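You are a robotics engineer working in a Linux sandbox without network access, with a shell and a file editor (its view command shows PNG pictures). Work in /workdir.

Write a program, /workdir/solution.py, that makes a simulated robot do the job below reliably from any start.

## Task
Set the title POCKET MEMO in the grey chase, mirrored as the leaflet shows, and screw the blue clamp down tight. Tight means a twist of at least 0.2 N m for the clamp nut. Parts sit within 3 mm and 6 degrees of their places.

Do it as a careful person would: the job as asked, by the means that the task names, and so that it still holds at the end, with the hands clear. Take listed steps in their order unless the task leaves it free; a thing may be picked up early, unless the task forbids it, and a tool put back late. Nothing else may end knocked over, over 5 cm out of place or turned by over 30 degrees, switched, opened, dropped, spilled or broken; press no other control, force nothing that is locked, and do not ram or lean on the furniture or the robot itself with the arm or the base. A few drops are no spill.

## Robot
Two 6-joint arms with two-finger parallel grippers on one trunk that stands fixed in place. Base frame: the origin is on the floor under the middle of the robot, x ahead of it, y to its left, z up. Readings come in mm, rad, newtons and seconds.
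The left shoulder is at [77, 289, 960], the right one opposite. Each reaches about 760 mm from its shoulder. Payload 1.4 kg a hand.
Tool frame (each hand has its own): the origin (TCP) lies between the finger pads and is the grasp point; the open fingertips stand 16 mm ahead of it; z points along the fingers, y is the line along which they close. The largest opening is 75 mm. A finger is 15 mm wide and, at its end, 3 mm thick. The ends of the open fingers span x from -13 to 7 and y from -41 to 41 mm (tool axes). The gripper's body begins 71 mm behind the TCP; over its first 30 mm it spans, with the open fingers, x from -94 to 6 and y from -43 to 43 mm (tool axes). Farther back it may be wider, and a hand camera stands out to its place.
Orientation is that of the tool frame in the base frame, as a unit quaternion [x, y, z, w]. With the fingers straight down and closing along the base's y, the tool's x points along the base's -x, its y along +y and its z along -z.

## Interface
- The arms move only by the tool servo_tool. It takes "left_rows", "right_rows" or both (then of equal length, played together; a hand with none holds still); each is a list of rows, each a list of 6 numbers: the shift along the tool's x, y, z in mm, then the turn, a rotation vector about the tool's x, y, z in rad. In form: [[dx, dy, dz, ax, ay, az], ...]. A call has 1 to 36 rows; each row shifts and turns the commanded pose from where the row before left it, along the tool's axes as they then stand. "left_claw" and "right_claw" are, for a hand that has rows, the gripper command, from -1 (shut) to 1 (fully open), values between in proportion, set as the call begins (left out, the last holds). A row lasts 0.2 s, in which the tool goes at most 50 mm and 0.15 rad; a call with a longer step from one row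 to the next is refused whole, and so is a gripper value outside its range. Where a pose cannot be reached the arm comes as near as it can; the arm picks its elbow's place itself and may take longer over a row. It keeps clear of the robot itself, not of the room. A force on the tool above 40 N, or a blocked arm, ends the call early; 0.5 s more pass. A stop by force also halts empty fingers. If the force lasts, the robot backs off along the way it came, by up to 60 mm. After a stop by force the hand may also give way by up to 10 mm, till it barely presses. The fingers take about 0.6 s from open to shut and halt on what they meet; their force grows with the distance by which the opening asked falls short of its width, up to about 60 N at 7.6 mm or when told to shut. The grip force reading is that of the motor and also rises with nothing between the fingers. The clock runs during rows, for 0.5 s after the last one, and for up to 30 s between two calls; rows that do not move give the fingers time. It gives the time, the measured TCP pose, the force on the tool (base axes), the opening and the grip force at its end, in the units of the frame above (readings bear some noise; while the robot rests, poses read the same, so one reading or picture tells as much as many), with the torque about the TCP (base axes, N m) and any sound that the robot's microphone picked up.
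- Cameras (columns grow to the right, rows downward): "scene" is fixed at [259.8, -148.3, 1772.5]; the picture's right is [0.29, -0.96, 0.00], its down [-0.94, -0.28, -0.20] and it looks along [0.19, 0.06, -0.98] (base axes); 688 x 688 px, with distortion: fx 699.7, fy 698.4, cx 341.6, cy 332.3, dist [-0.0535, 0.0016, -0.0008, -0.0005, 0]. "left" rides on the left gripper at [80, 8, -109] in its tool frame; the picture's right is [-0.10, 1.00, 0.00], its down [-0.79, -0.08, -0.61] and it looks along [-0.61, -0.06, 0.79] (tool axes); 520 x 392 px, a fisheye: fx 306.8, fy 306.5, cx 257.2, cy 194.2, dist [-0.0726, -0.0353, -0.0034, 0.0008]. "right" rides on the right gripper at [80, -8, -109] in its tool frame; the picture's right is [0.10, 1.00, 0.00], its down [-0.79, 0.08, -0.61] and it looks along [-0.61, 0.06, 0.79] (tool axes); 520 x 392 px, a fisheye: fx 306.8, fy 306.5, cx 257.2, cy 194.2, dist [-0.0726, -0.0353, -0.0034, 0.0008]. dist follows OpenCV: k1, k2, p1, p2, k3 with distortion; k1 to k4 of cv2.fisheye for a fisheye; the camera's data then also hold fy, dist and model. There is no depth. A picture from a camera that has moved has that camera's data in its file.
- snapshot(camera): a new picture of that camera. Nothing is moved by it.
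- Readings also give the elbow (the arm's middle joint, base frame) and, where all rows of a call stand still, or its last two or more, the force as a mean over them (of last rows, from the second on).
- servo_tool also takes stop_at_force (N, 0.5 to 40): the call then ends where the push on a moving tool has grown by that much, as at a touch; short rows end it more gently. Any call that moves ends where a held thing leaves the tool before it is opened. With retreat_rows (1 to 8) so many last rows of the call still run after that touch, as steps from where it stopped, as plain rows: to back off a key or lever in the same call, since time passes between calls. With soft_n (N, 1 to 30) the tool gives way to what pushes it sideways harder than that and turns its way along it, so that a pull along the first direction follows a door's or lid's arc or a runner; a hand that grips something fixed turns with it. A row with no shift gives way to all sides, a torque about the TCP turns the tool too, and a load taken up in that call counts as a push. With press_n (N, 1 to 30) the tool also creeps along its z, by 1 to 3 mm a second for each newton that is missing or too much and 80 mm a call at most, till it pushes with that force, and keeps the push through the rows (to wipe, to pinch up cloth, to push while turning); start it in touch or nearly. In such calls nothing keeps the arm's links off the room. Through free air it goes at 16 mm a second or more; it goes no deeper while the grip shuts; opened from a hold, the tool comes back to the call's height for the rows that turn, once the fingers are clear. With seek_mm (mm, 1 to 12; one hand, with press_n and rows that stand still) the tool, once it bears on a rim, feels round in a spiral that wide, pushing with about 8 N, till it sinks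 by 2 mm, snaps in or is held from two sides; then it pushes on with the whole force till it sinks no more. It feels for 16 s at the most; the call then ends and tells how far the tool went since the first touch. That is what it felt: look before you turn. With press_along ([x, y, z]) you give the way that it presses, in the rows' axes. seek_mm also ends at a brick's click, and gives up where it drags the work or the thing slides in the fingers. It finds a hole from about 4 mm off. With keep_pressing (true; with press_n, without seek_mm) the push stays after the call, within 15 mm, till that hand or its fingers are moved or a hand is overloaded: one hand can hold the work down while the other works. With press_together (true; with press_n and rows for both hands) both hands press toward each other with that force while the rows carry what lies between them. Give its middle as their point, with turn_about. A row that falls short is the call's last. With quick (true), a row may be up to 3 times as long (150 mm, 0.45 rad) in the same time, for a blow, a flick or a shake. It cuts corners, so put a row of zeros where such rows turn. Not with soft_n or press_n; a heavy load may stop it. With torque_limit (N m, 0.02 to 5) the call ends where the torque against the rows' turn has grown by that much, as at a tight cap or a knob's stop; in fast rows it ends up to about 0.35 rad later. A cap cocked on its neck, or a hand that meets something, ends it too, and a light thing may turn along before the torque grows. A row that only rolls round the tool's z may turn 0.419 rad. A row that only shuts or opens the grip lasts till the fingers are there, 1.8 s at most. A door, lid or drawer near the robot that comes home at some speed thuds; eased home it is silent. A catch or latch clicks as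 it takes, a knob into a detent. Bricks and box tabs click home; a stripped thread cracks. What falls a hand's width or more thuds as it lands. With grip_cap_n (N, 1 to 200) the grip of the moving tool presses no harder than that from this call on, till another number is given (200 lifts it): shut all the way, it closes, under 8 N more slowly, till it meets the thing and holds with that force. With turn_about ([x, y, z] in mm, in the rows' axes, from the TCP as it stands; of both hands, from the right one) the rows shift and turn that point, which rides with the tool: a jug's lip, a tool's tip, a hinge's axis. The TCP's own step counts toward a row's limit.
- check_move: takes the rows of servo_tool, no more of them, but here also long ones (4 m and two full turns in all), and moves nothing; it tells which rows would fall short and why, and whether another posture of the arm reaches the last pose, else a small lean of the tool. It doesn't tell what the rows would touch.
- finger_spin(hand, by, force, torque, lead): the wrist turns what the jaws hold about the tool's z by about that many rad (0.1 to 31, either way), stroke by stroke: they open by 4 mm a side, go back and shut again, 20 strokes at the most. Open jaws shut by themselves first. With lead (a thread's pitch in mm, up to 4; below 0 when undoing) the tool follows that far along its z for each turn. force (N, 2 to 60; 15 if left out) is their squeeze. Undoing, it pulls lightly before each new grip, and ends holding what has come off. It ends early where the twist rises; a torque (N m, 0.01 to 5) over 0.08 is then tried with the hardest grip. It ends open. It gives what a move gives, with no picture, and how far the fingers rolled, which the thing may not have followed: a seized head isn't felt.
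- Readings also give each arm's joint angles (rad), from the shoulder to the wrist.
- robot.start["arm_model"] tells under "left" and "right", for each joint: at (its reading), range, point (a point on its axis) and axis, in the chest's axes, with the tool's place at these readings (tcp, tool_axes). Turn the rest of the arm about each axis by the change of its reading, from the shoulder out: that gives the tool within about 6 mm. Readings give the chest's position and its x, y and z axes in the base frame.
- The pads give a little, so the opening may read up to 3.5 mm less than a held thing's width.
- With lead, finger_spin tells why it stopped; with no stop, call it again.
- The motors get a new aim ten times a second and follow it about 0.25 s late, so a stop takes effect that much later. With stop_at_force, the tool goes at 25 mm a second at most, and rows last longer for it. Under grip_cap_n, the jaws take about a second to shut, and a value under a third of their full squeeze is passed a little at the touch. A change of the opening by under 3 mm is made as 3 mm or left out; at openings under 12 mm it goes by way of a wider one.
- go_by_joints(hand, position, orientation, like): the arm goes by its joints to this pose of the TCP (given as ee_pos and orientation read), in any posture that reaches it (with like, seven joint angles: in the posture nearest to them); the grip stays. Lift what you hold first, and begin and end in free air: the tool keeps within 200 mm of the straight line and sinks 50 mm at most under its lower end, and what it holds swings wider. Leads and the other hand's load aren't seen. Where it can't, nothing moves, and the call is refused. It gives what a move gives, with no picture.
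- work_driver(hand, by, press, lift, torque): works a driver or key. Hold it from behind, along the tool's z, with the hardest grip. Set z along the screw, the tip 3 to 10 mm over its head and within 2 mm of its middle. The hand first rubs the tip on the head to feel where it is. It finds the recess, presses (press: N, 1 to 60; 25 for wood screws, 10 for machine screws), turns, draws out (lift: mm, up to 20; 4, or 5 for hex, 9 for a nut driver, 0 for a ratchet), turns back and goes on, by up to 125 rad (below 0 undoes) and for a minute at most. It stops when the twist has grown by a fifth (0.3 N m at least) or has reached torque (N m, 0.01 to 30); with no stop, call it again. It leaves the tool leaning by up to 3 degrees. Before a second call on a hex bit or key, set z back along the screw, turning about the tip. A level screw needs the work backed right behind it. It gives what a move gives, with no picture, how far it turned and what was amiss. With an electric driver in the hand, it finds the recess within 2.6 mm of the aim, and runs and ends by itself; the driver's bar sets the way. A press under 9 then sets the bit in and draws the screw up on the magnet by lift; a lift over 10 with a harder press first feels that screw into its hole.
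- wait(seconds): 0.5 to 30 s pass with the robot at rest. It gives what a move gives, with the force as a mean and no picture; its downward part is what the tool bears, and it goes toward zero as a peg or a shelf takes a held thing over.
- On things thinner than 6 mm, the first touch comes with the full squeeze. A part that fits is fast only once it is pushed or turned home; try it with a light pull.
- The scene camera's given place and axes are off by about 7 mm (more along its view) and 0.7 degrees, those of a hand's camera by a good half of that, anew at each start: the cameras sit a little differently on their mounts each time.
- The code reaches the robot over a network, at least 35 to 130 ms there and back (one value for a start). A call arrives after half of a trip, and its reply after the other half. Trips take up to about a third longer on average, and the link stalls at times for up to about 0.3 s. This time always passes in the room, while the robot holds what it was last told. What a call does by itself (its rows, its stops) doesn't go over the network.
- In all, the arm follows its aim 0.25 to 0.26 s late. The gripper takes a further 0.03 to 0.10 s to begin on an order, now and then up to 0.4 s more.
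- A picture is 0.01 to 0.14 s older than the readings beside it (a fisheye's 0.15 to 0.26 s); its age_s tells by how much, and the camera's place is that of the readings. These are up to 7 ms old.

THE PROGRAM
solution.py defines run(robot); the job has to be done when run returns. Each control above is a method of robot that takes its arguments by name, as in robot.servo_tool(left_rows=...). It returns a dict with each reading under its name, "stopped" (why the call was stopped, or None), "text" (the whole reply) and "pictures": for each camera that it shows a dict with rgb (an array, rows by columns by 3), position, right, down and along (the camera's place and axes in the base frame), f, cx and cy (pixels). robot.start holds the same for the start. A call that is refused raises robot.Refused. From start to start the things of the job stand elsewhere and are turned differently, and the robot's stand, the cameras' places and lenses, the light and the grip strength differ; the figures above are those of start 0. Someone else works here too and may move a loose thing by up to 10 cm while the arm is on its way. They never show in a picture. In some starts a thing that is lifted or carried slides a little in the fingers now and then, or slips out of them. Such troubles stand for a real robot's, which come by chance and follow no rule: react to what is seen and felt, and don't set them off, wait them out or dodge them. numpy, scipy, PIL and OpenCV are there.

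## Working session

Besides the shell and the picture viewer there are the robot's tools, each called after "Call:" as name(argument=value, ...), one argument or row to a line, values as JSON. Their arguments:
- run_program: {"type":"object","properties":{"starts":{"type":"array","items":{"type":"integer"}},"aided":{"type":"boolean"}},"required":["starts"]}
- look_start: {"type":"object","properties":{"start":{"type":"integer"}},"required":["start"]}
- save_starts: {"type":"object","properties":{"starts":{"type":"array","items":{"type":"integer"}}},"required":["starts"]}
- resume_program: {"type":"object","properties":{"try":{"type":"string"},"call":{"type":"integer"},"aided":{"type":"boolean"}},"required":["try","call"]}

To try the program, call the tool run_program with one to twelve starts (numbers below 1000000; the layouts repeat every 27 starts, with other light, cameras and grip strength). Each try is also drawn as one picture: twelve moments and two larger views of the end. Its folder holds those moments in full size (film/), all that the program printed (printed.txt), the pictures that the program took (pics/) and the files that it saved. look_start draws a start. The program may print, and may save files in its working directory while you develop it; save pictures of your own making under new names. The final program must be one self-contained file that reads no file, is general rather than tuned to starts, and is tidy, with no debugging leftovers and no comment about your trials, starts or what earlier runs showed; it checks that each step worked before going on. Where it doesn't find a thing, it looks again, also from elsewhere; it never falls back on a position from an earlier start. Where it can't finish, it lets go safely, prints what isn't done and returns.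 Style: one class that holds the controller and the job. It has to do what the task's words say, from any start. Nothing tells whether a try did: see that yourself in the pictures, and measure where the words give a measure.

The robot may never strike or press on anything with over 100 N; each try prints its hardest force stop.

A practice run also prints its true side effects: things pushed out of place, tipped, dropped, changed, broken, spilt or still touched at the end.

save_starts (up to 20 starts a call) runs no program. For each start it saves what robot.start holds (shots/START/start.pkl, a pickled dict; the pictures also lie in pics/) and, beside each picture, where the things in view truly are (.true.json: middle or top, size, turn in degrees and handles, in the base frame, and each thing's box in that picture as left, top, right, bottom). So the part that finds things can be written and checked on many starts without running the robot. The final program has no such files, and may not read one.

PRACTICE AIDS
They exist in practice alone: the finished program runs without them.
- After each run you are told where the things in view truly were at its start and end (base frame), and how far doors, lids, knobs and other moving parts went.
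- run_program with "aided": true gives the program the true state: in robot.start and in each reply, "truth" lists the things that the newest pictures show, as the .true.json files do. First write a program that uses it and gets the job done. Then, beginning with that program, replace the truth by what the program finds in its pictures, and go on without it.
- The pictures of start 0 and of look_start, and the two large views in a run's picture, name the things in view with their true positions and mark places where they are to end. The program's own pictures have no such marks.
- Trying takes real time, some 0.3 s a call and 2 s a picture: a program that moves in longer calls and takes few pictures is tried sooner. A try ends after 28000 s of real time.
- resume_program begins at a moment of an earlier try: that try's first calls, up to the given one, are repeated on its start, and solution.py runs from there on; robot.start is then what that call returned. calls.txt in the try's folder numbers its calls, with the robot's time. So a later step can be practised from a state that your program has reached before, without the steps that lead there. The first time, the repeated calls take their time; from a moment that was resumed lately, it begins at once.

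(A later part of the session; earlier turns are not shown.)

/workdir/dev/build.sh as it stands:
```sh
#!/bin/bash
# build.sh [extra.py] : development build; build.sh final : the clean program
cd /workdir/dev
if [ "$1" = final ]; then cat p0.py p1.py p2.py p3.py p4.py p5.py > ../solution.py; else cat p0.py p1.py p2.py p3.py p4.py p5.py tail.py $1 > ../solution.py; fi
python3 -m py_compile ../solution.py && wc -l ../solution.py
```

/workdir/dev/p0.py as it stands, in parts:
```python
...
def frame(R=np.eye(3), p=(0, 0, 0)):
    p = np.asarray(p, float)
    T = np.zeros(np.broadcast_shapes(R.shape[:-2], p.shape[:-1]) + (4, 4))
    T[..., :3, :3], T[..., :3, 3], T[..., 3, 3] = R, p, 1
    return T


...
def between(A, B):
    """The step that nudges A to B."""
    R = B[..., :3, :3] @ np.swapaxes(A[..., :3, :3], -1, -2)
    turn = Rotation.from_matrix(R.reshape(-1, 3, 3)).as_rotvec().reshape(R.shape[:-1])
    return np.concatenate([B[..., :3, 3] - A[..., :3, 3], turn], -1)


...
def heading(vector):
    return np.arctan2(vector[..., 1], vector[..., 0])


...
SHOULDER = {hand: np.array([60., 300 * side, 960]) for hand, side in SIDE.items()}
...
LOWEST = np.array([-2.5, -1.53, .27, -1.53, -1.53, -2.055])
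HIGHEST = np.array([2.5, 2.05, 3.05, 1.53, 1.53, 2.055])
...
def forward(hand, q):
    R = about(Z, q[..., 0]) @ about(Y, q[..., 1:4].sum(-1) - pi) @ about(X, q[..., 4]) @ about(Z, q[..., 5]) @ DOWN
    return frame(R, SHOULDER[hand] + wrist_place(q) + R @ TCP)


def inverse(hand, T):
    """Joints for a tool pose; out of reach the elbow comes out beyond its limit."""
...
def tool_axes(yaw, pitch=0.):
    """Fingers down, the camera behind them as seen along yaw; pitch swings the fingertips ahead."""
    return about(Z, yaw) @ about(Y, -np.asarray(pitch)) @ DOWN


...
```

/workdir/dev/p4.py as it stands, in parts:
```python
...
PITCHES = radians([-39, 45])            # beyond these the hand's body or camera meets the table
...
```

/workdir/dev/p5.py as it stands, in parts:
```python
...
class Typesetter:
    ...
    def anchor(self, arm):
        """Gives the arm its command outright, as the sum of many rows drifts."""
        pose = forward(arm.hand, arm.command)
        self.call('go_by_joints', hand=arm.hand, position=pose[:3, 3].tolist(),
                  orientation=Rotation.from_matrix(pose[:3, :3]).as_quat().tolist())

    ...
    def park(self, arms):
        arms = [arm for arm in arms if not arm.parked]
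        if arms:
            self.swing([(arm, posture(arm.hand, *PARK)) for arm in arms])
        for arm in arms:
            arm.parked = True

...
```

View /workdir/v/r.png

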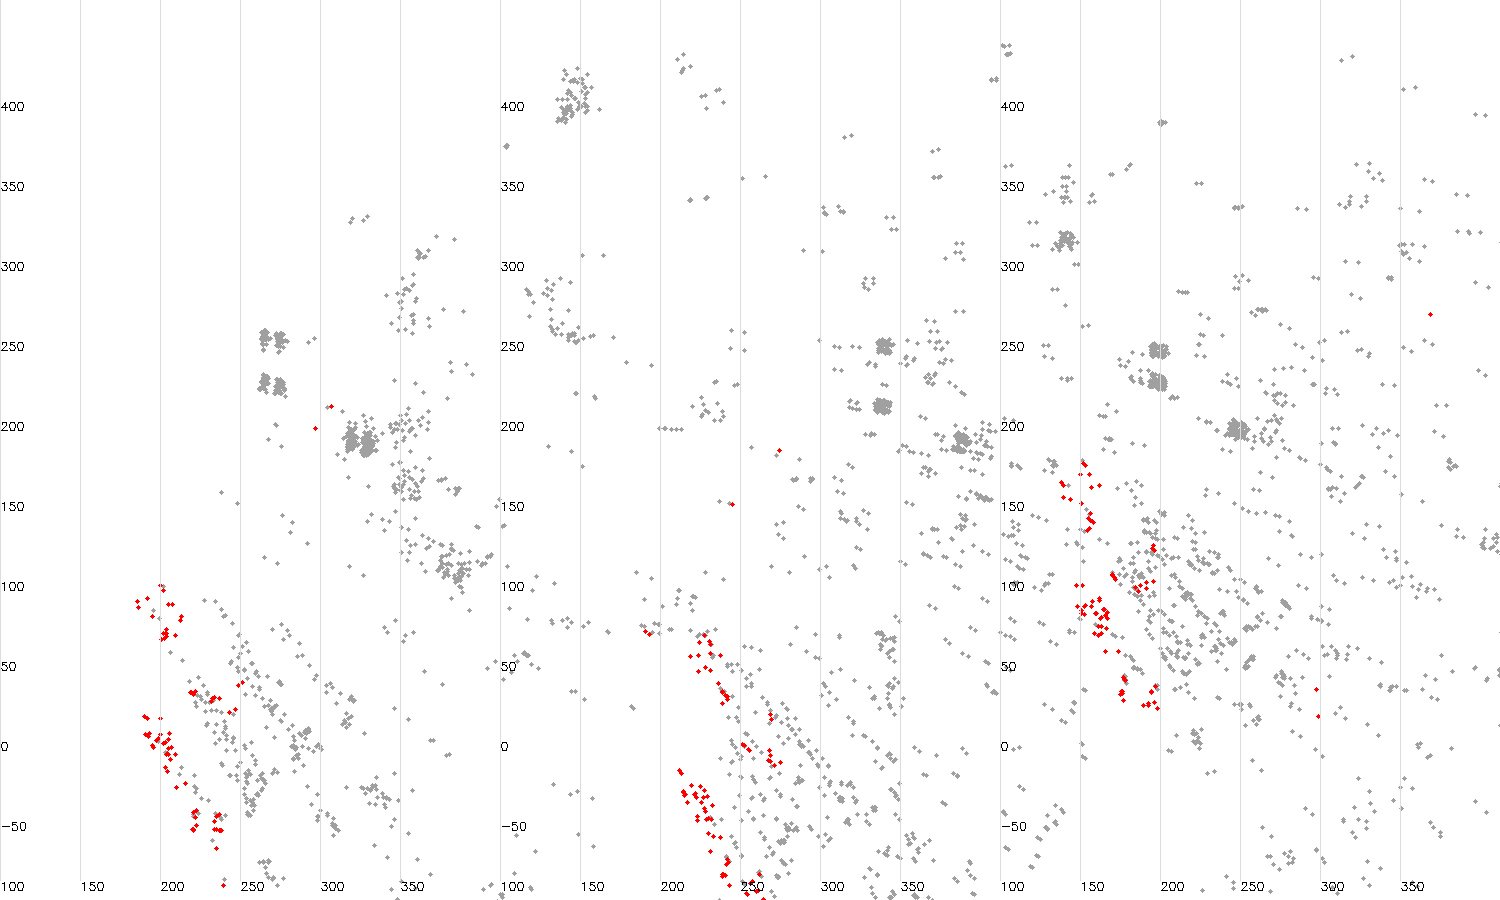

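```bash
cd /workdir/dev; cat > x6.py <<'E'
def DEV(me):
    rng=np.random.default_rng(0);out=[]
    arm=me.arms[0];me.park(me.arms);me.anchor(arm)
    while len(out)<260:
        y=rng.uniform(-120,380);z=rng.uniform(765,880)
        sw=heading(np.array([220,y])-SHOULDER['left'][:2])
        R=tool_axes(sw+rng.uniform(-1.9,1.9),rng.choice([0,0,rng.uniform(*PITCHES)]))
        P=frame(R,[[x,y,z] for x in np.arange(360,120,-8.)])
        Q=inverse('left',P);ok=(np.minimum(Q-LOWEST,HIGHEST-Q).min(1)>.03)
        if not ok[:8].all(): continue
        n=len(ok) if ok.all() else ok.argmin()
        T=np.vstack([forward('left',arm.command)[None],P[:n]])
        rows=between(np.eye(4),inv(T[:-1])@T[1:])
        try: r=me.robot.r.check_move(left_rows=rows.tolist())['text']
        except Exception as e: r='ERR '+str(e)
        out.append((P[:n],r))
    pickle.dump(out,open('rays.pkl','wb'))
E
./build.sh x6.py
```

```text
2064 ../solution.py
```

Call:
run_program(
  starts=[19],
  aided=true,
)

```text
start 19: the program ran to its end; ended at 36 s after 262 calls; force stops 0; side effects: none; picture: runs/030_start19/film.png
truly, at the start (base frame, mm): type chase middle [378.0, 57.0, 755.0], turned 138.0 degrees; letter p block middle [476.0, -63.0, 752.0], turned -131.0 degrees; letter o block middle [518.0, -220.0, 760.0], turned -112.0 degrees; letter c block middle [508.0, -22.0, 752.0], turned 62.0 degrees; letter k block middle [529.0, 238.0, 760.0], turned 87.0 degrees; letter e block middle [487.0, 126.0, 752.0], turned -175.0 degrees; letter t block middle [642.0, -22.0, 752.0], turned -26.0 degrees; type spacer middle [361.0, 224.0, 750.0], turned 8.0 degrees; letter m block middle [634.0, 162.0, 752.0], turned -8.0 degrees; letter e block middle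 [326.0, -71.0, 752.0], turned 118.0 degrees; letter m block middle [348.0, -163.0, 752.0], turned 55.0 degrees; letter o block middle [489.0, 34.0, 752.0], turned -74.0 degrees; type spacer middle [502.0, 78.0, 750.0], turned -76.0 degrees; line clamp middle [580.0, 63.0, 750.0], turned -53.0 degrees; clamp nut middle [594.0, -30.0, 746.0], turned 106.0 degrees; letter r block middle [495.0, 230.0, 760.0], turned -90.0 degrees
truly, at the end (base frame, mm): type chase middle [378.0, 57.0, 755.0], turned 138.0 degrees; letter p block middle [476.0, -63.0, 752.0], turned -131.0 degrees; letter o block middle [518.0, -220.0, 760.0], turned -112.0 degrees; letter c block middle [508.0, -22.0, 752.0], turned 62.0 degrees; letter k block middle [529.0, 238.0, 760.0], turned 87.0 degrees; letter e block middle [487.0, 126.0, 752.0], turned -175.0 degrees; letter t block middle [642.0, -22.0, 752.0], turned -26.0 degrees; type spacer middle [361.0, 224.0, 750.0], turned 8.0 degrees; letter m block middle [634.0, 162.0, 752.0], turned -8.0 degrees; letter e block middle [326.0, -71.0, 752.0], turned 118.0 degrees; letter m block middle [348.0, -163.0, 752.0], turned 55.0 degrees; letter o block middle [489.0, 34.0, 752.0], turned -74.0 degrees; type spacer middle [502.0, 78.0, 750.0], turned -76.0 degrees; line clamp middle [580.0, 63.0, 750.0], turned -53.0 degrees; clamp nut middle [594.0, -30.0, 746.0], turned 106.0 degrees; paste cloth middle [450.0, 453.0, 760.0], its own corners [[384.0, 474.0, 745.0], [372.0, 359.0, 745.0], [479.0, 369.0, 746.0], [527.0, 489.0, 747.0]], 40% lying open
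```

```bash
cd /workdir/dev; wc -l p*.py tail.py; cat build.sh; cat x6.py; cat p0.py
```

```text
   293 p0.py
   242 p1.py
   143 p2.py
   299 p3.py
   228 p4.py
   758 p5.py
     5 prep.py
    84 tail.py
  2052 total
#!/bin/bash
# build.sh [extra.py] : development build; build.sh final : the clean program
cd /workdir/dev
if [ "$1" = final ]; then cat p0.py p1.py p2.py p3.py p4.py p5.py > ../solution.py; else cat p0.py p1.py p2.py p3.py p4.py p5.py tail.py $1 > ../solution.py; fi
python3 -m py_compile ../solution.py && wc -l ../solution.py
def DEV(me):
    rng=np.random.default_rng(0);out=[]
    arm=me.arms[0];me.park(me.arms);me.anchor(arm)
    while len(out)<260:
        y=rng.uniform(-120,380);z=rng.uniform(765,880)
        sw=heading(np.array([220,y])-SHOULDER['left'][:2])
        R=tool_axes(sw+rng.uniform(-1.9,1.9),rng.choice([0,0,rng.uniform(*PITCHES)]))
        P=frame(R,[[x,y,z] for x in np.arange(360,120,-8.)])
        Q=inverse('left',P);ok=(np.minimum(Q-LOWEST,HIGHEST-Q).min(1)>.03)
        if not ok[:8].all(): continue
        n=len(ok) if ok.all() else ok.argmin()
        T=np.vstack([forward('left',arm.command)[None],P[:n]])
        rows=between(np.eye(4),inv(T[:-1])@T[1:])
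        try: r=me.robot.r.check_move(left_rows=rows.tolist())['text']
        except Exception as e: r='ERR '+str(e)
        out.append((P[:n],r))
    pickle.dump(out,open('rays.pkl','wb'))
"""Sets the title POCKET MEMO in the chase and screws the clamp down.

Lengths are in mm, angles in rad, poses are 4 x 4 matrices in the base frame.
"""
from types import SimpleNamespace as Record

import cv2
import numpy as np
from numpy import pi, radians
from numpy.linalg import inv, norm
from scipy import ndimage
from scipy.spatial.transform import Rotation

# ---------------------------------------------------------------- geometry

X, Y, Z = np.eye(3)


def rot(vector):
    """Rotation matrices of one or many rotation vectors."""
    vector = np.asarray(vector, float)
    return Rotation.from_rotvec(vector.reshape(-1, 3)).as_matrix().reshape(vector.shape + (3,))


def about(axis, angle):
    return rot(np.multiply.outer(angle, axis))


def frame(R=np.eye(3), p=(0, 0, 0)):
    p = np.asarray(p, float)
    T = np.zeros(np.broadcast_shapes(R.shape[:-2], p.shape[:-1]) + (4, 4))
    T[..., :3, :3], T[..., :3, 3], T[..., 3, 3] = R, p, 1
    return T


def carry(T, points):
    """Points of a frame, given in its parent; many frames give many sets of points."""
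    return np.asarray(points) @ np.swapaxes(T[..., :3, :3], -1, -2) + (T[..., None, :3, 3] if T.ndim > 2 else T[:3, 3])


def nudged(T, step):
    """The pose shifted, and turned about its own origin, along the parent's axes."""
    step = np.asarray(step, float)
    return frame(rot(step[..., 3:]) @ T[..., :3, :3], T[..., :3, 3] + step[..., :3])


def between(A, B):
    """The step that nudges A to B."""
    R = B[..., :3, :3] @ np.swapaxes(A[..., :3, :3], -1, -2)
    turn = Rotation.from_matrix(R.reshape(-1, 3, 3)).as_rotvec().reshape(R.shape[:-1])
    return np.concatenate([B[..., :3, 3] - A[..., :3, 3], turn], -1)


def shifted(T, shift):
    return frame(T[..., :3, :3], T[..., :3, 3] + shift)


def heading(vector):
    return np.arctan2(vector[..., 1], vector[..., 0])


def wrapped(angle, period=2 * pi):
    return (angle + period / 2) % period - period / 2


def grid(*axes):
    return np.stack(np.meshgrid(*axes, indexing='ij'), -1).astype(float)


def span(half, step):
    return np.arange(-round(half / step), round(half / step) + 1) * step


# ---------------------------------------------------------------- the arms

SIDE = {'left': 1, 'right': -1}
SHOULDER = {hand: np.array([60., 300 * side, 960]) for hand, side in SIDE.items()}
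UPPER_ARM, FOREARM, ELBOW_BEND, WRIST, TCP = 264, 252.24, .2401, 74, np.array([44, 0, 166.25])
DOWN = np.diag([-1., 1, -1])
LOWEST = np.array([-2.5, -1.53, .27, -1.53, -1.53, -2.055])
HIGHEST = np.array([2.5, 2.05, 3.05, 1.53, 1.53, 2.055])
STIFFNESS = np.array([80, 80, 80, 10, 10, 10]) * 1e3    # N mm / rad
FRICTION = np.array([6, 22, 16, 10, 8, 10]) * 1e-3      # how far a joint trails its command
LAG = np.array([0, 0, 0, .45, .45, .45])                # rows by which the wrist follows later than the arm
PLAY = np.array([2.2, 0, 0, 0, 1.8, 2.8]) * 1e-3        # lost at each change of direction, unseen by the readings
SLACK = np.array([1.6, 1.5, 1.2, 2.7, 1.7, 2.2]) * 1e-3  # what remains unknown of a joint in any one posture


def wrist_place(q):
    """The wrist from the shoulder, for the joints: swing, shoulder, elbow, wrist pitch, wrist yaw, roll."""
    angles = np.cumsum(q[..., 1:4], -1) - (0, ELBOW_BEND, 0)
    out, up = 20 + np.sin(angles) @ (UPPER_ARM, FOREARM, WRIST), np.cos(angles) @ (UPPER_ARM, FOREARM, WRIST)
    return np.stack([out * np.cos(q[..., 0]), out * np.sin(q[..., 0]), up], -1)


def forward(hand, q):
    R = about(Z, q[..., 0]) @ about(Y, q[..., 1:4].sum(-1) - pi) @ about(X, q[..., 4]) @ about(Z, q[..., 5]) @ DOWN
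    return frame(R, SHOULDER[hand] + wrist_place(q) + R @ TCP)


def inverse(hand, T):
    """Joints for a tool pose; out of reach the elbow comes out beyond its limit."""
    R = T[..., :3, :3]
    wrist = T[..., :3, 3] - R @ TCP - SHOULDER[hand]
    swing = heading(wrist)
    M = about(Z, -swing) @ R @ DOWN
    tilt = pi + np.arctan2(M[..., 0, 2], M[..., 2, 2])
    out = norm(wrist[..., :2], axis=-1) - 20 - WRIST * np.sin(tilt)
    up = wrist[..., 2] - WRIST * np.cos(tilt)
    cosine = (out ** 2 + up ** 2 - UPPER_ARM ** 2 - FOREARM ** 2) / (2 * UPPER_ARM * FOREARM)
    bend = np.arccos(np.clip(cosine, -1, 1))
    shoulder = np.arctan2(out, up) - np.arctan2(FOREARM * np.sin(bend), UPPER_ARM + FOREARM * np.cos(bend))
    elbow = bend + ELBOW_BEND - np.maximum(cosine - 1, 0)
    return np.stack([swing, shoulder, elbow, tilt - shoulder - elbow, -np.arcsin(np.clip(M[..., 1, 2], -1, 1)),
                     np.arctan2(M[..., 1, 0], M[..., 1, 1])], -1)


def leeway(q):
    """How far the joints stay from their limits, the elbow from straight and the wrist from the trunk."""
    bend = q[..., 2] - ELBOW_BEND
    return np.minimum.reduce([np.minimum(q - LOWEST, HIGHEST - q)[..., [0, 1, 3, 4, 5]].min(-1),
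                              .3 * bend * np.maximum(bend, .3) - .1 * (bend < 0), (wrist_place(q)[..., 0] - 147) / 400])


def drag(q):
    """How the joints' friction grows with the weight that they bear."""
    return np.array([1, norm(wrist_place(q)[:2]) / 400, 1, 1 + abs(np.sin(q[1:4].sum())), 1, 1])


def jacobian(hand, q):
    q = q[..., None, :]
    return np.swapaxes(between(forward(hand, q), forward(hand, q + 1e-4 * np.eye(6))), -1, -2) / 1e-4


def tool_axes(yaw, pitch=0.):
    """Fingers down, the camera behind them as seen along yaw; pitch swings the fingertips ahead."""
    return about(Z, yaw) @ about(Y, -np.asarray(pitch)) @ DOWN


# ---------------------------------------------------------------- the parts

TABLE, BOARD = 740., 8.
DEPTH, TYPE_HEIGHT, RELIEF, STROKE, CAP = 17., 23., 1.9, 2.6, 6.5
NICK = -6.    # the height of the groove in the side that a letter's foot points to, from its middle
WIDTH = dict(P=12, O=14, C=13, K=13, E=12, T=12, M=16, R=12, F=11, spacer=9)


def arc(x, y, radius, start, end):
    return [(x + radius * np.cos(a), y + radius * np.sin(a)) for a in radians(np.linspace(start, end, 17))]


GLYPHS = dict(  # half width and strokes of the mirrored faces
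    P=(5.3, [[(4, -7), (4, 7)], [(4, 5.2)] + arc(-1.05, 2.25, 2.95, 90, 270) + [(4, -.7)]]),
    O=(6.5, [arc(0, 0, 5.2, 0, 360)]),
    C=(5.6, [arc(-.9, 0, 5.2, -125, 125)]),
    K=(6.2, [[(4.8, -7), (4.8, 7)], [(3.8, -1.3), (-5, 7)], [(.5, 1), (-5.6, -7)]]),
    E=(5.15, [[(3.85, -7), (3.85, 7)], [(4, 5.2), (-6, 5.2)], [(4, 0), (-2.9, 0)], [(4, -5.2), (-6, -5.2)]]),
    T=(5.5, [[(0, -7), (0, 5)], [(-6, 5.2), (6, 5.2)]]),
    M=(7.3, [[(-6, -7), (-6, 7)], [(6, -7), (6, 7)], [(-5.6, 7), (0, -3.2), (5.6, 7)]]),
    R=(5.5, [[(4.2, -7), (4.2, 7)], [(4, 5.2)] + arc(-1.25, 2.25, 2.95, 90, 270) + [(4, -.7)],
             [(-.6, -1), (-4.6, -7)]]),
    F=(4.85, [[(3.55, -7), (3.55, 7)], [(4, 5.2), (-6, 5.2)], [(4, -.2), (-2.7, -.2)]]))


def glyph_image(letter, scale=10):
    """The glyph on a 24 mm square, indexed by x and y."""
    half, strokes = GLYPHS[letter]
    image = np.zeros((24 * scale + 1,) * 2, np.uint8)
    for stroke in strokes:
        corners = np.round((np.array(stroke)[:, ::-1] + 12) * scale).astype(np.int32)
        cv2.polylines(image, [corners], False, 1, round(STROKE * scale) - 1)
    return image * (abs(grid(*[span(12, 1 / scale)] * 2)) <= (half, CAP)).all(-1).astype(np.float32)


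def glyph_bank(yaws):
    """Sample points, and for each letter and yaw the weights and the normalised pattern there."""
    points = grid(span(10, 1), span(10, 1), [0]).reshape(-1, 3)
    points = points[norm(points, axis=1) < 10.1]
    local = (points @ about(Z, yaws))[..., :2]
    weights, patterns = [], []
    for letter in GLYPHS:
        image = cv2.GaussianBlur(glyph_image(letter), (0, 0), 7)
        pattern = ndimage.map_coordinates(image, np.moveaxis((local + 12) * 10, -1, 0), order=1)
        weight = np.clip((np.array([WIDTH[letter], DEPTH]) / 2 + .3 - abs(local)).min(-1), .04, 1)
        weight /= weight.sum(1, keepdims=True)
        pattern -= (weight * pattern).sum(1, keepdims=True)
        weights.append(weight)
        patterns.append(weight * pattern / np.sqrt((weight * pattern ** 2).sum(1, keepdims=True)))
    return Record(points=points, yaws=yaws, weights=np.float32(weights), patterns=np.float32(patterns))


BANK = glyph_bank(radians(np.arange(0, 360, 7.5)))


def glyph_match(samples):
    """Correlation and contrast of sampled brightness with every letter at every yaw."""
    weights, patterns = (a.reshape(-1, a.shape[-1]).T for a in (BANK.weights, BANK.patterns))
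    samples = samples - samples.mean(-1, keepdims=True)
    spread = np.sqrt(np.maximum(samples ** 2 @ weights - (samples @ weights) ** 2, 0) + 4)
    shape = samples.shape[:-1] + BANK.weights.shape[:2]
    return (samples @ patterns / spread).reshape(shape), spread.reshape(shape)


# ---------------------------------------------------------------- pictures

FINGER = np.array([[5.5, 2.5, 16], [-8, 2.5, 16], [6.5, 7, -13], [-28, 7, -13], [6.5, 23, -51], [-62, 23, -51],
                   [6.5, 23, -70], [-94, 23, -70]])    # outer corners of a finger's cross sections
CORNER, CELLS = np.array([170., -640.]), (600, 1280)   # the mapped part of the table, 1 mm a cell


def lens(view, angle):
    k, square = view.dist, angle * angle
    return angle * (1 + square * (k[0] + square * (k[1] + square * (k[2] + square * k[3]))))


def project(view, points, T=None):
    """Pixels of points given in the base frame, or in the frame T."""
    points = carry(inv(view.pose) if T is None else inv(view.pose) @ T, points)
    radius = np.hypot(points[..., 0], points[..., 1]) + 1e-9
    scale = lens(view, np.minimum(np.arctan2(radius, points[..., 2]), 1.25)) / radius
    return points[..., :2] * scale[..., None] * view.focal + view.centre


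def sample(image, pixels, border=cv2.BORDER_REPLICATE):
    places = np.float32(pixels).reshape(-1, pixels.shape[-2], 2)
    return cv2.remap(image, places, None, cv2.INTER_LINEAR, borderMode=border).reshape(pixels.shape[:-1] + image.shape[2:])


def clear(view, pixels):
    """Whether these pixels show the room, not the fingers or the picture's rim."""
    return sample(view.free, pixels, cv2.BORDER_CONSTANT) > .5


def free_pixels(view, tool, opening, margin):
    """Mask of what the hand leaves open; tool is the tool's pose in the base frame."""
    rows, columns = view.rgb.shape[:2]
    hidden = np.zeros((rows, columns), np.uint8)
    for side in (1, -1):
        for i in (0, 2, 4):
            outer = FINGER[i:i + 4]
            corners = (np.vstack([outer, outer * (1, 0, 1)]) + Y * opening / 2) * (1, side, 1)
            cv2.fillConvexPoly(hidden, cv2.convexHull(np.int32(project(view, corners, tool).round())), 1)
    hidden[int(view.centre[1] + .26 * view.focal[1]):] = 1
    hidden = cv2.dilate(hidden, cv2.getStructuringElement(cv2.MORPH_ELLIPSE, (2 * margin + 1,) * 2))
    inside = norm((grid(range(rows), range(columns))[..., ::-1] - view.centre) / view.focal, axis=-1) < .86
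    return np.float32(np.pad((inside & (hidden == 0))[2:-2, 2:-2], 2))


def hide(view, thing):
    """Leaves a part out of all further fits in the view."""
    for box in SHAPES[thing.kind].boxes:
        outer = project(view, corners(box + [[-1.5], [1.5]]), thing.pose)
        cv2.fillConvexPoly(view.free, cv2.convexHull(np.int32(outer.round())), 0)
    view.field = None


def from_above(view, height):
    """The picture laid flat on a level plane, and how many pixels fall on a mm there."""
    points = grid(*[CORNER[i] + np.arange(1.5, CELLS[i], 4) for i in (0, 1)], [height])[:, :, 0]
    ray = view.pose[:3, 3] - points
    detail = view.focal[0] * ray[..., 2] / (ray ** 2).sum(-1)
    pixels, detail = (cv2.resize(np.float32(a), CELLS[::-1]) for a in (project(view, points), detail))
    return sample(view.rgb, pixels), detail * clear(view, pixels)


def peaks(image, gap, least, most):
    """Cells of the strongest local maxima, one of each tie."""
    image = image + np.linspace(0, 1e-6, image.size).reshape(image.shape)
    cells = np.argwhere((image > least) & (image >= cv2.dilate(image, np.ones((gap, gap)))))
    return cells[np.argsort(-image[tuple(cells.T)])[:most]]


def read_letters(view, height):
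    """The glyphs that face up at about this height, each as its letter, its pose from the camera and a score."""
    picture, detail = from_above(view, height)
    red = np.float32(picture[..., 0])
    strokes = cv2.morphologyEx(cv2.GaussianBlur(red, (0, 0), .6), cv2.MORPH_TOPHAT, np.ones((5, 5)))
    gaps = cv2.morphologyEx(cv2.GaussianBlur(red, (0, 0), .6), cv2.MORPH_BLACKHAT, np.ones((9, 9)))
    usable = cv2.erode(detail, np.ones((13, 13))) > .5
    busy = np.sqrt(cv2.GaussianBlur(strokes, (0, 0), 4) * cv2.GaussianBlur(gaps, (0, 0), 4)) * usable
    found = []
    offsets = grid(span(4, 1), span(4, 1)).reshape(-1, 2)
    for cell in peaks(busy, 11, 5, 40):
        scores, _ = glyph_match(sample(red, (cell + offsets[:, None] + BANK.points[:, :2])[..., ::-1]))
        if scores.max() < .55:
            continue
        cells = cell + offsets[scores.max((1, 2)).argmax()] + offsets / 4
        scores, spread = glyph_match(sample(red, (cells[:, None] + BANK.points[:, :2])[..., ::-1]))
        best = place, letter, yaw = np.unravel_index(scores.argmax(), scores.shape)
        if scores[best] > .7 and spread[best] > 8:
            pose = frame(about(Z, BANK.yaws[yaw]), [*(CORNER + cells[place]), height])
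            found.append(Record(kind=list(GLYPHS)[letter], local=inv(view.pose) @ pose, score=scores[best], view=view))
    return found
```

```bash
cd /workdir/dev; cat p4.py
```

```text
# ---------------------------------------------------------------- planning grips

MARGINS = (1, 3, 6, 10)                 # sideways room that a hand may be left
PITCHES = radians([-39, 45])            # beyond these the hand's body or camera meets the table
HOVER = 38.                             # how far above its goal a hand stops to look
SOFTEST = 5.8                           # mm / N; in a softer posture the chase's weight blocks the arm
HANDLES = dict(clamp=CLAMP[0], chase=np.array([[-3.4, -6.35, 0], [19.4, 6.35, RAIL]]))


def handle(kind):
    """The box by which a part is gripped."""
    return HANDLES.get(kind, SHAPES[kind].bounds)


def twins(thing):
    """The turns that leave a part as it is."""
    flips = rot(pi * np.array([0 * Z, Z, X, Y]))
    if thing.kind == 'nut':
        return frame((about(Z, radians(np.arange(0, 360, 15)))[:, None] @ flips[::2]).reshape(-1, 3, 3))
    return frame(flips[:4 if thing.kind == 'spacer' else 2 if thing.kind == 'O' and abs(thing.nick) < 1 else 1])


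def levelled(pose):
    """The pose laid on its nearest face."""
    R = pose[..., :3, :3]
    axis = abs(R[..., 2:, :]).argmax(-1)[..., None]
    up = np.take_along_axis(R * np.sign(R[..., 2:, :]), axis, -1)[..., 0]
    turn = np.cross(up, Z)
    return nudged(pose, np.concatenate([0 * turn, turn / np.sinc(np.arccos(np.minimum(up[..., 2:], 1)) / pi)], -1))


def relief(ground, things):
    """The heights to clear, widened by each of the margins."""
    height = ground.height.astype(np.float32)
    for thing in things:
        for box in SHAPES[thing.kind].boxes if thing.kind in HANDLES else [handle(thing.kind)]:
            np.maximum(height, carry(thing.pose, corners(box))[:, 2].max() - TABLE, out=height, where=footprint(thing.pose, box))
    return np.stack([cv2.dilate(height, disc(margin)) for margin in MARGINS], -1) + TABLE


def hand_points(opening, width):
    """Points on the hand's outside, and on the way that its fingers close."""
    points = []
    for z in (16, 11, 5, -3, -13, -22, -31, -41, -51, -61, -70):
        (flat, thick, _), (flare, _, _) = ([np.interp(-z, -side[:, 2], column) for column in side.T]
                                           for side in (FINGER[::2], FINGER[1::2]))
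        across = [width / 2, opening / 2, opening / 2 + thick]
        points.append(grid(np.linspace(flare, flat, int((flat - flare) / 8) + 2), np.r_[across, np.negative(across)], [z]))
    points += [grid(np.arange(-96, 10, 8), span(48, 8), [-69]), grid([-97], span(48, 8), [-85, -101, -130]),
               grid([64, 80, 97], span(24, 8), [-92, -109, -126])]
    return np.vstack([part.reshape(-1, 3) for part in points])


def room(heights, poses, points):
    """For each pose of these points, how many of the margins they keep."""
    points = carry(poses, points)
    return (points[..., 2:] > lookup(heights, points) + 1).all(-2).sum(-1)


def reach(arm, poses):
    """The leeway that the arm has at the poses and above them."""
    return np.minimum(leeway(solve(arm, poses)), leeway(solve(arm, shifted(poses, HOVER * Z))))


def softness(arm, q):
    """How many mm a newton of load pulls the tool off its command."""
    slopes = jacobian(arm.hand, q)[..., :3, :]
    return norm((slopes * slopes[..., 2:, :] / STIFFNESS).sum(-1), axis=-1)


def unease(leeways, rooms):
    """The cost of working near the joints' limits or near other things."""
    return np.where(leeways > .03, .1 / np.maximum(leeways, .03), np.inf) + np.array([np.inf, 3, 1, .3, 0])[rooms]


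def grip_pose(kind, pose, yaw, pitch, depth, ahead=0.):
    """The tool's pose that has the fingertips this deep below the top of the part's handle."""
    box, R = handle(kind), tool_axes(yaw, pitch)
    place = carry(pose, box.mean(0) + 2.5 * Z * (abs(pose[2, 2]) < .7)) - R[..., 2] * 11 - (R[..., 0].T * ahead).T
    place[..., 2] = extent(kind, pose)[1] - depth - (R[..., 2, :] @ (FINGER[:2] * (1, 0, 1)).T).min(-1)
    return frame(R, place)


def setting_grip(kind):
    """The tool's pose on a part for setting it: over its hole, or above the rails and just behind its leading face."""
    width, _, height = np.ptp(SHAPES[kind].bounds, axis=0)
    if kind == 'clamp':
        return shifted(grip_pose(kind, np.eye(4), pi, 0, height + .5), X * (HOLE[0] - CLAMP[0, :, 0].mean()))
    if kind == 'nut':
        return grip_pose(kind, np.eye(4), pi, 0, height - 3)
    return grip_pose(kind, np.eye(4), pi, 0, height - RAIL - .7, max(9 - width / 2, 1))


def setting_width(kind):
    return np.ptp(SHAPES[kind].boxes[-1, :, 1]) if kind == 'clamp' else np.ptp(SHAPES[kind].bounds[:, 1])


def setting_grips(arm, thing, poses, heights):
    """For each upright pose of a part, its best grip for setting and the cost of that."""
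    width, poses = setting_width(thing.kind), poses[:, None] @ twins(thing)
    tools = levelled(poses) @ setting_grip(thing.kind)
    leeways = np.where(poses[..., 2, 2] > .985, reach(arm, tools), 0)
    rooms = np.zeros(leeways.shape, int)
    rooms[leeways > .03] = room(heights, shifted(tools[leeways > .03], 3 * Z * (thing.kind == 'clamp')), hand_points(width + 16, width))
    costs = unease(leeways, rooms)
    best = np.arange(len(poses)), costs.argmin(1)
    return tools[best], costs[best]


def grips(arm, thing, heights):
    """The best way for the arm to take the part from each side, with the pitch that would then right it."""
    found, box, upright = [], handle(thing.kind), twins(thing)
    sides = [(pose, 1) for pose in thing.pose @ upright if pose[2, 2] > 0] if thing.kind == 'nut' else [
        (max(thing.pose @ upright, key=lambda pose: pose[2, 2]), axis) for axis in range(3)]
    for pose, axis in sides:
        slant = pose[2, axis]
        if abs(slant) > (.1 if thing.kind == 'nut' else .42) or (thing.kind == 'chase' and axis != 1):
            continue
        squeeze = np.r_[0, 0, 0, slant * np.cross(Z, pose[:3, axis])]
        pose = nudged(pose, squeeze)
        width, height = np.ptp(box[:, axis]), abs(pose[2, :3]) @ np.ptp(box, axis=0)
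        for closing in [pose[:3, axis]] if thing.kind == 'nut' else [pose[:3, axis], -pose[:3, axis]]:
            yaw = heading(np.cross(closing, Z))
            twists = [0] if thing.kind in ('nut', 'chase') else [0, -12, 12, -24, 24]
            twist, pitch, depth, ahead = grid(radians(twists), np.linspace(*PITCHES, 15),
                                              np.linspace(min(height - 2.5, 13), 6.5, 3), [0, -3, 3]).reshape(-1, 4).T
            tools = grip_pose(thing.kind, pose, yaw + twist, pitch, depth, ahead)
            leeways, costs, openings = reach(arm, tools), np.full(len(tools), np.inf), np.zeros(len(tools))
            near = np.flatnonzero(leeways > .03)
            for extra in (13,) if thing.kind == 'chase' else (22, 15, 9):
                cost = unease(leeways[near], room(heights, tools[near], hand_points(width + extra, width))) + (22 - extra) / 8
                openings[near[cost < costs[near]]] = width + extra
                costs[near] = np.minimum(costs[near], cost)
            costs += pitch ** 2 + 20 * twist ** 2 + 15 / depth + abs(ahead) / 3 + 30 * slant ** 2
            if thing.kind == 'chase':
                costs += 2 * np.maximum(softness(arm, solve(arm, tools)) - 4, 0) ** 2 + 20 * (leeways < .065)
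            ends = [pose, pose @ upright[2]] if thing.kind == 'spacer' and pose[2, 2] < .7 else [pose]
            rightings = [-np.arctan2(closing @ np.cross(end[:3, 2], Z), end[2, 2]) for end in ends if axis != 2]
            rightings = [turn for one in rightings for turn in ((pi / 2, -pi / 2) if abs(one) > 2.4 else (one,))]
            for righting in rightings + [0] * int(pose[2, 2] < .7):
                left = abs(np.clip(pitch + righting, *PITCHES) - pitch - righting)
                total = costs + np.where(left < radians(13), 30 * left ** 2, np.inf)
                best = total.argmin()
                if np.isfinite(total[best]):
                    square = grip_pose(thing.kind, pose, yaw, pitch[best], depth[best], ahead[best])
                    found.append(Record(arm=arm, tool=tools[best], opening=openings[best], width=width, cost=total[best],
                                        carried=inv(square) @ nudged(thing.pose, squeeze),
                                        pitch=np.clip(pitch[best] + righting, *PITCHES)))
    return sorted(found, key=lambda grip: grip.cost)


def free_spots(kind, ground, heights, keep_out, near, count):
    """Roomy places on the bare table, the nearest first."""
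    free = ground.bare & ~keep_out & (heights[..., 0] <= TABLE)
    gap = cv2.distanceTransform(np.uint8(np.pad(free[1:], ((1, 0), (0, 0)))), cv2.DIST_L2, 5)
    spots = grid(np.arange(240, 640, 28), span(448, 28), [TABLE]).reshape(-1, 3)
    spots = spots[lookup(gap, spots) > norm(SHAPES[kind].high) + 14]
    costs = norm(spots[:, :2] - near, axis=1) / 100 + 60 / lookup(gap, spots)
    return spots[np.argsort(costs)[:count]], np.sort(costs)[:count]


def set_down(grip, thing, spots, heights, setter):
    """The best place to put a part that is held so: ready for the setter's grip, or else as near to that as may be."""
    places, place_costs = (np.repeat(values, 15, 0) for values in spots)
    yaws = heading(places - SHOULDER[grip.arm.hand]) + np.tile(np.linspace(-2.1, 2.1, 15), len(spots[0]))
    tools = frame(tool_axes(yaws, grip.pitch))
    poses = tools @ grip.carried
    shifts = places - poses[:, :3, 3]
    shifts[:, 2] = TABLE - extent(thing.kind, poses[0])[0]
    tools, poses = shifted(tools, shifts), levelled(shifted(poses, shifts))
    leeways = reach(grip.arm, tools)
    near = np.flatnonzero(leeways > .06)
    if not len(near):
        return None
    tools, poses = tools[near], poses[near]
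    rooms = room(heights, shifted(tools, 3 * Z * (thing.kind == 'clamp')), hand_points(grip.width + 12, grip.width))
    costs = place_costs[near] + unease(leeways[near], rooms) + 15 * ((poses[0] @ twins(thing))[:, 2, 2].max() < .7)
    costs += np.minimum(2 * setting_grips(setter, thing, poses, heights)[1], 9)
    best = costs.argmin()
    return Record(tool=tools[best], pose=poses[best], cost=costs[best]) if np.isfinite(costs[best]) else None


# ---------------------------------------------------------------- planning the chase's place

def seats():
    """The parts with their poses in the chase, in the leaflet's order."""
    for y, row in ((SLOT, 'POCKET'), (-SLOT, ['spacer', *'MEMO', 'spacer'])):
        for kind, end in zip(row, WALL - np.cumsum([WIDTH[kind] for kind in row])):
            yield kind, frame(p=(end + WIDTH[kind] / 2, y, SHAPES[kind].high[2]))
    yield 'clamp', frame(p=(STUD[0] - HOLE[0], 0, SHAPES['clamp'].high[2]))
    yield 'nut', frame(p=(*STUD[:2], np.ptp(CLAMP[1, :, 2]) + NUT_HEIGHT / 2))


def awkwardness(arm, poses):
    """How ill the arm works at a chase that lies so; it does best with the end wall facing its shoulder."""
    out = poses[..., :3, 3] - SHOULDER[arm.hand]
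    askew = wrapped(heading(-poses[..., :3, 0]) - heading(out))
    return (askew / .35) ** 2 + (np.maximum(abs(norm(out[..., :2], axis=-1) - 345) - 25, 0) / 20) ** 2


def sites(arms, ground, pieces):
    """Places for the chase on the bare table, each with its cost and the pieces that stand in the way."""
    body = grid(span(95, 9.5), span(48, 9.6), [0]).reshape(-1, 3)
    for arm in arms:
        for swing, out, askew in grid(radians(np.arange(-25, 66, 5)), np.arange(310, 391, 20), span(3, .25)).reshape(-1, 3):
            swing *= -SIDE[arm.hand]
            place = SHOULDER[arm.hand] + about(Z, swing) @ (out, 0, 0)
            pose = frame(about(Z, swing + askew + pi), [*place[:2], TABLE + FLOOR])
            if lookup(ground.bare, carry(pose, body)).all():
                blockers = [piece for piece in pieces if (abs(carry(inv(pose), piece.pose[:3, 3])[:2])
                                                          < CHASE[0, 1, :2] + norm(SHAPES[piece.kind].high[:2]) + 14).all()]
                yield Record(pose=pose, blockers=blockers, cost=awkwardness(arm, pose) + 1.5 * len(blockers))


def haul(grip, chase, site, heights):
    """The tool's poses that carry the chase to the site clear of all, and how high that is; None if none do."""
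    step = between(chase.pose, site.pose)
    body = grid(span(90, 9), span(43, 8.6), [0]).reshape(-1, 3)
    for turn in (step[5], step[5] - np.sign(step[5]) * 2 * pi):
        poses = nudged(levelled(chase.pose), np.linspace(0, 1, 25)[:, None] * np.r_[step[:2], 0, 0, 0, turn])
        lift = lookup(heights[..., -1], carry(poses, body)).max() - TABLE + 20
        tools = poses @ inv(levelled(chase.pose)) @ grip.tool
        path = solve(grip.arm, shifted(tools, lift * Z))
        if min(leeway(path).min(), reach(grip.arm, tools[-1])) > .05 and softness(grip.arm, path).max() < SOFTEST:
            return Record(tools=tools, lift=lift, cost=lift / 20 + norm(step[:2]) / 150 + abs(turn) / 3)
    return None
```

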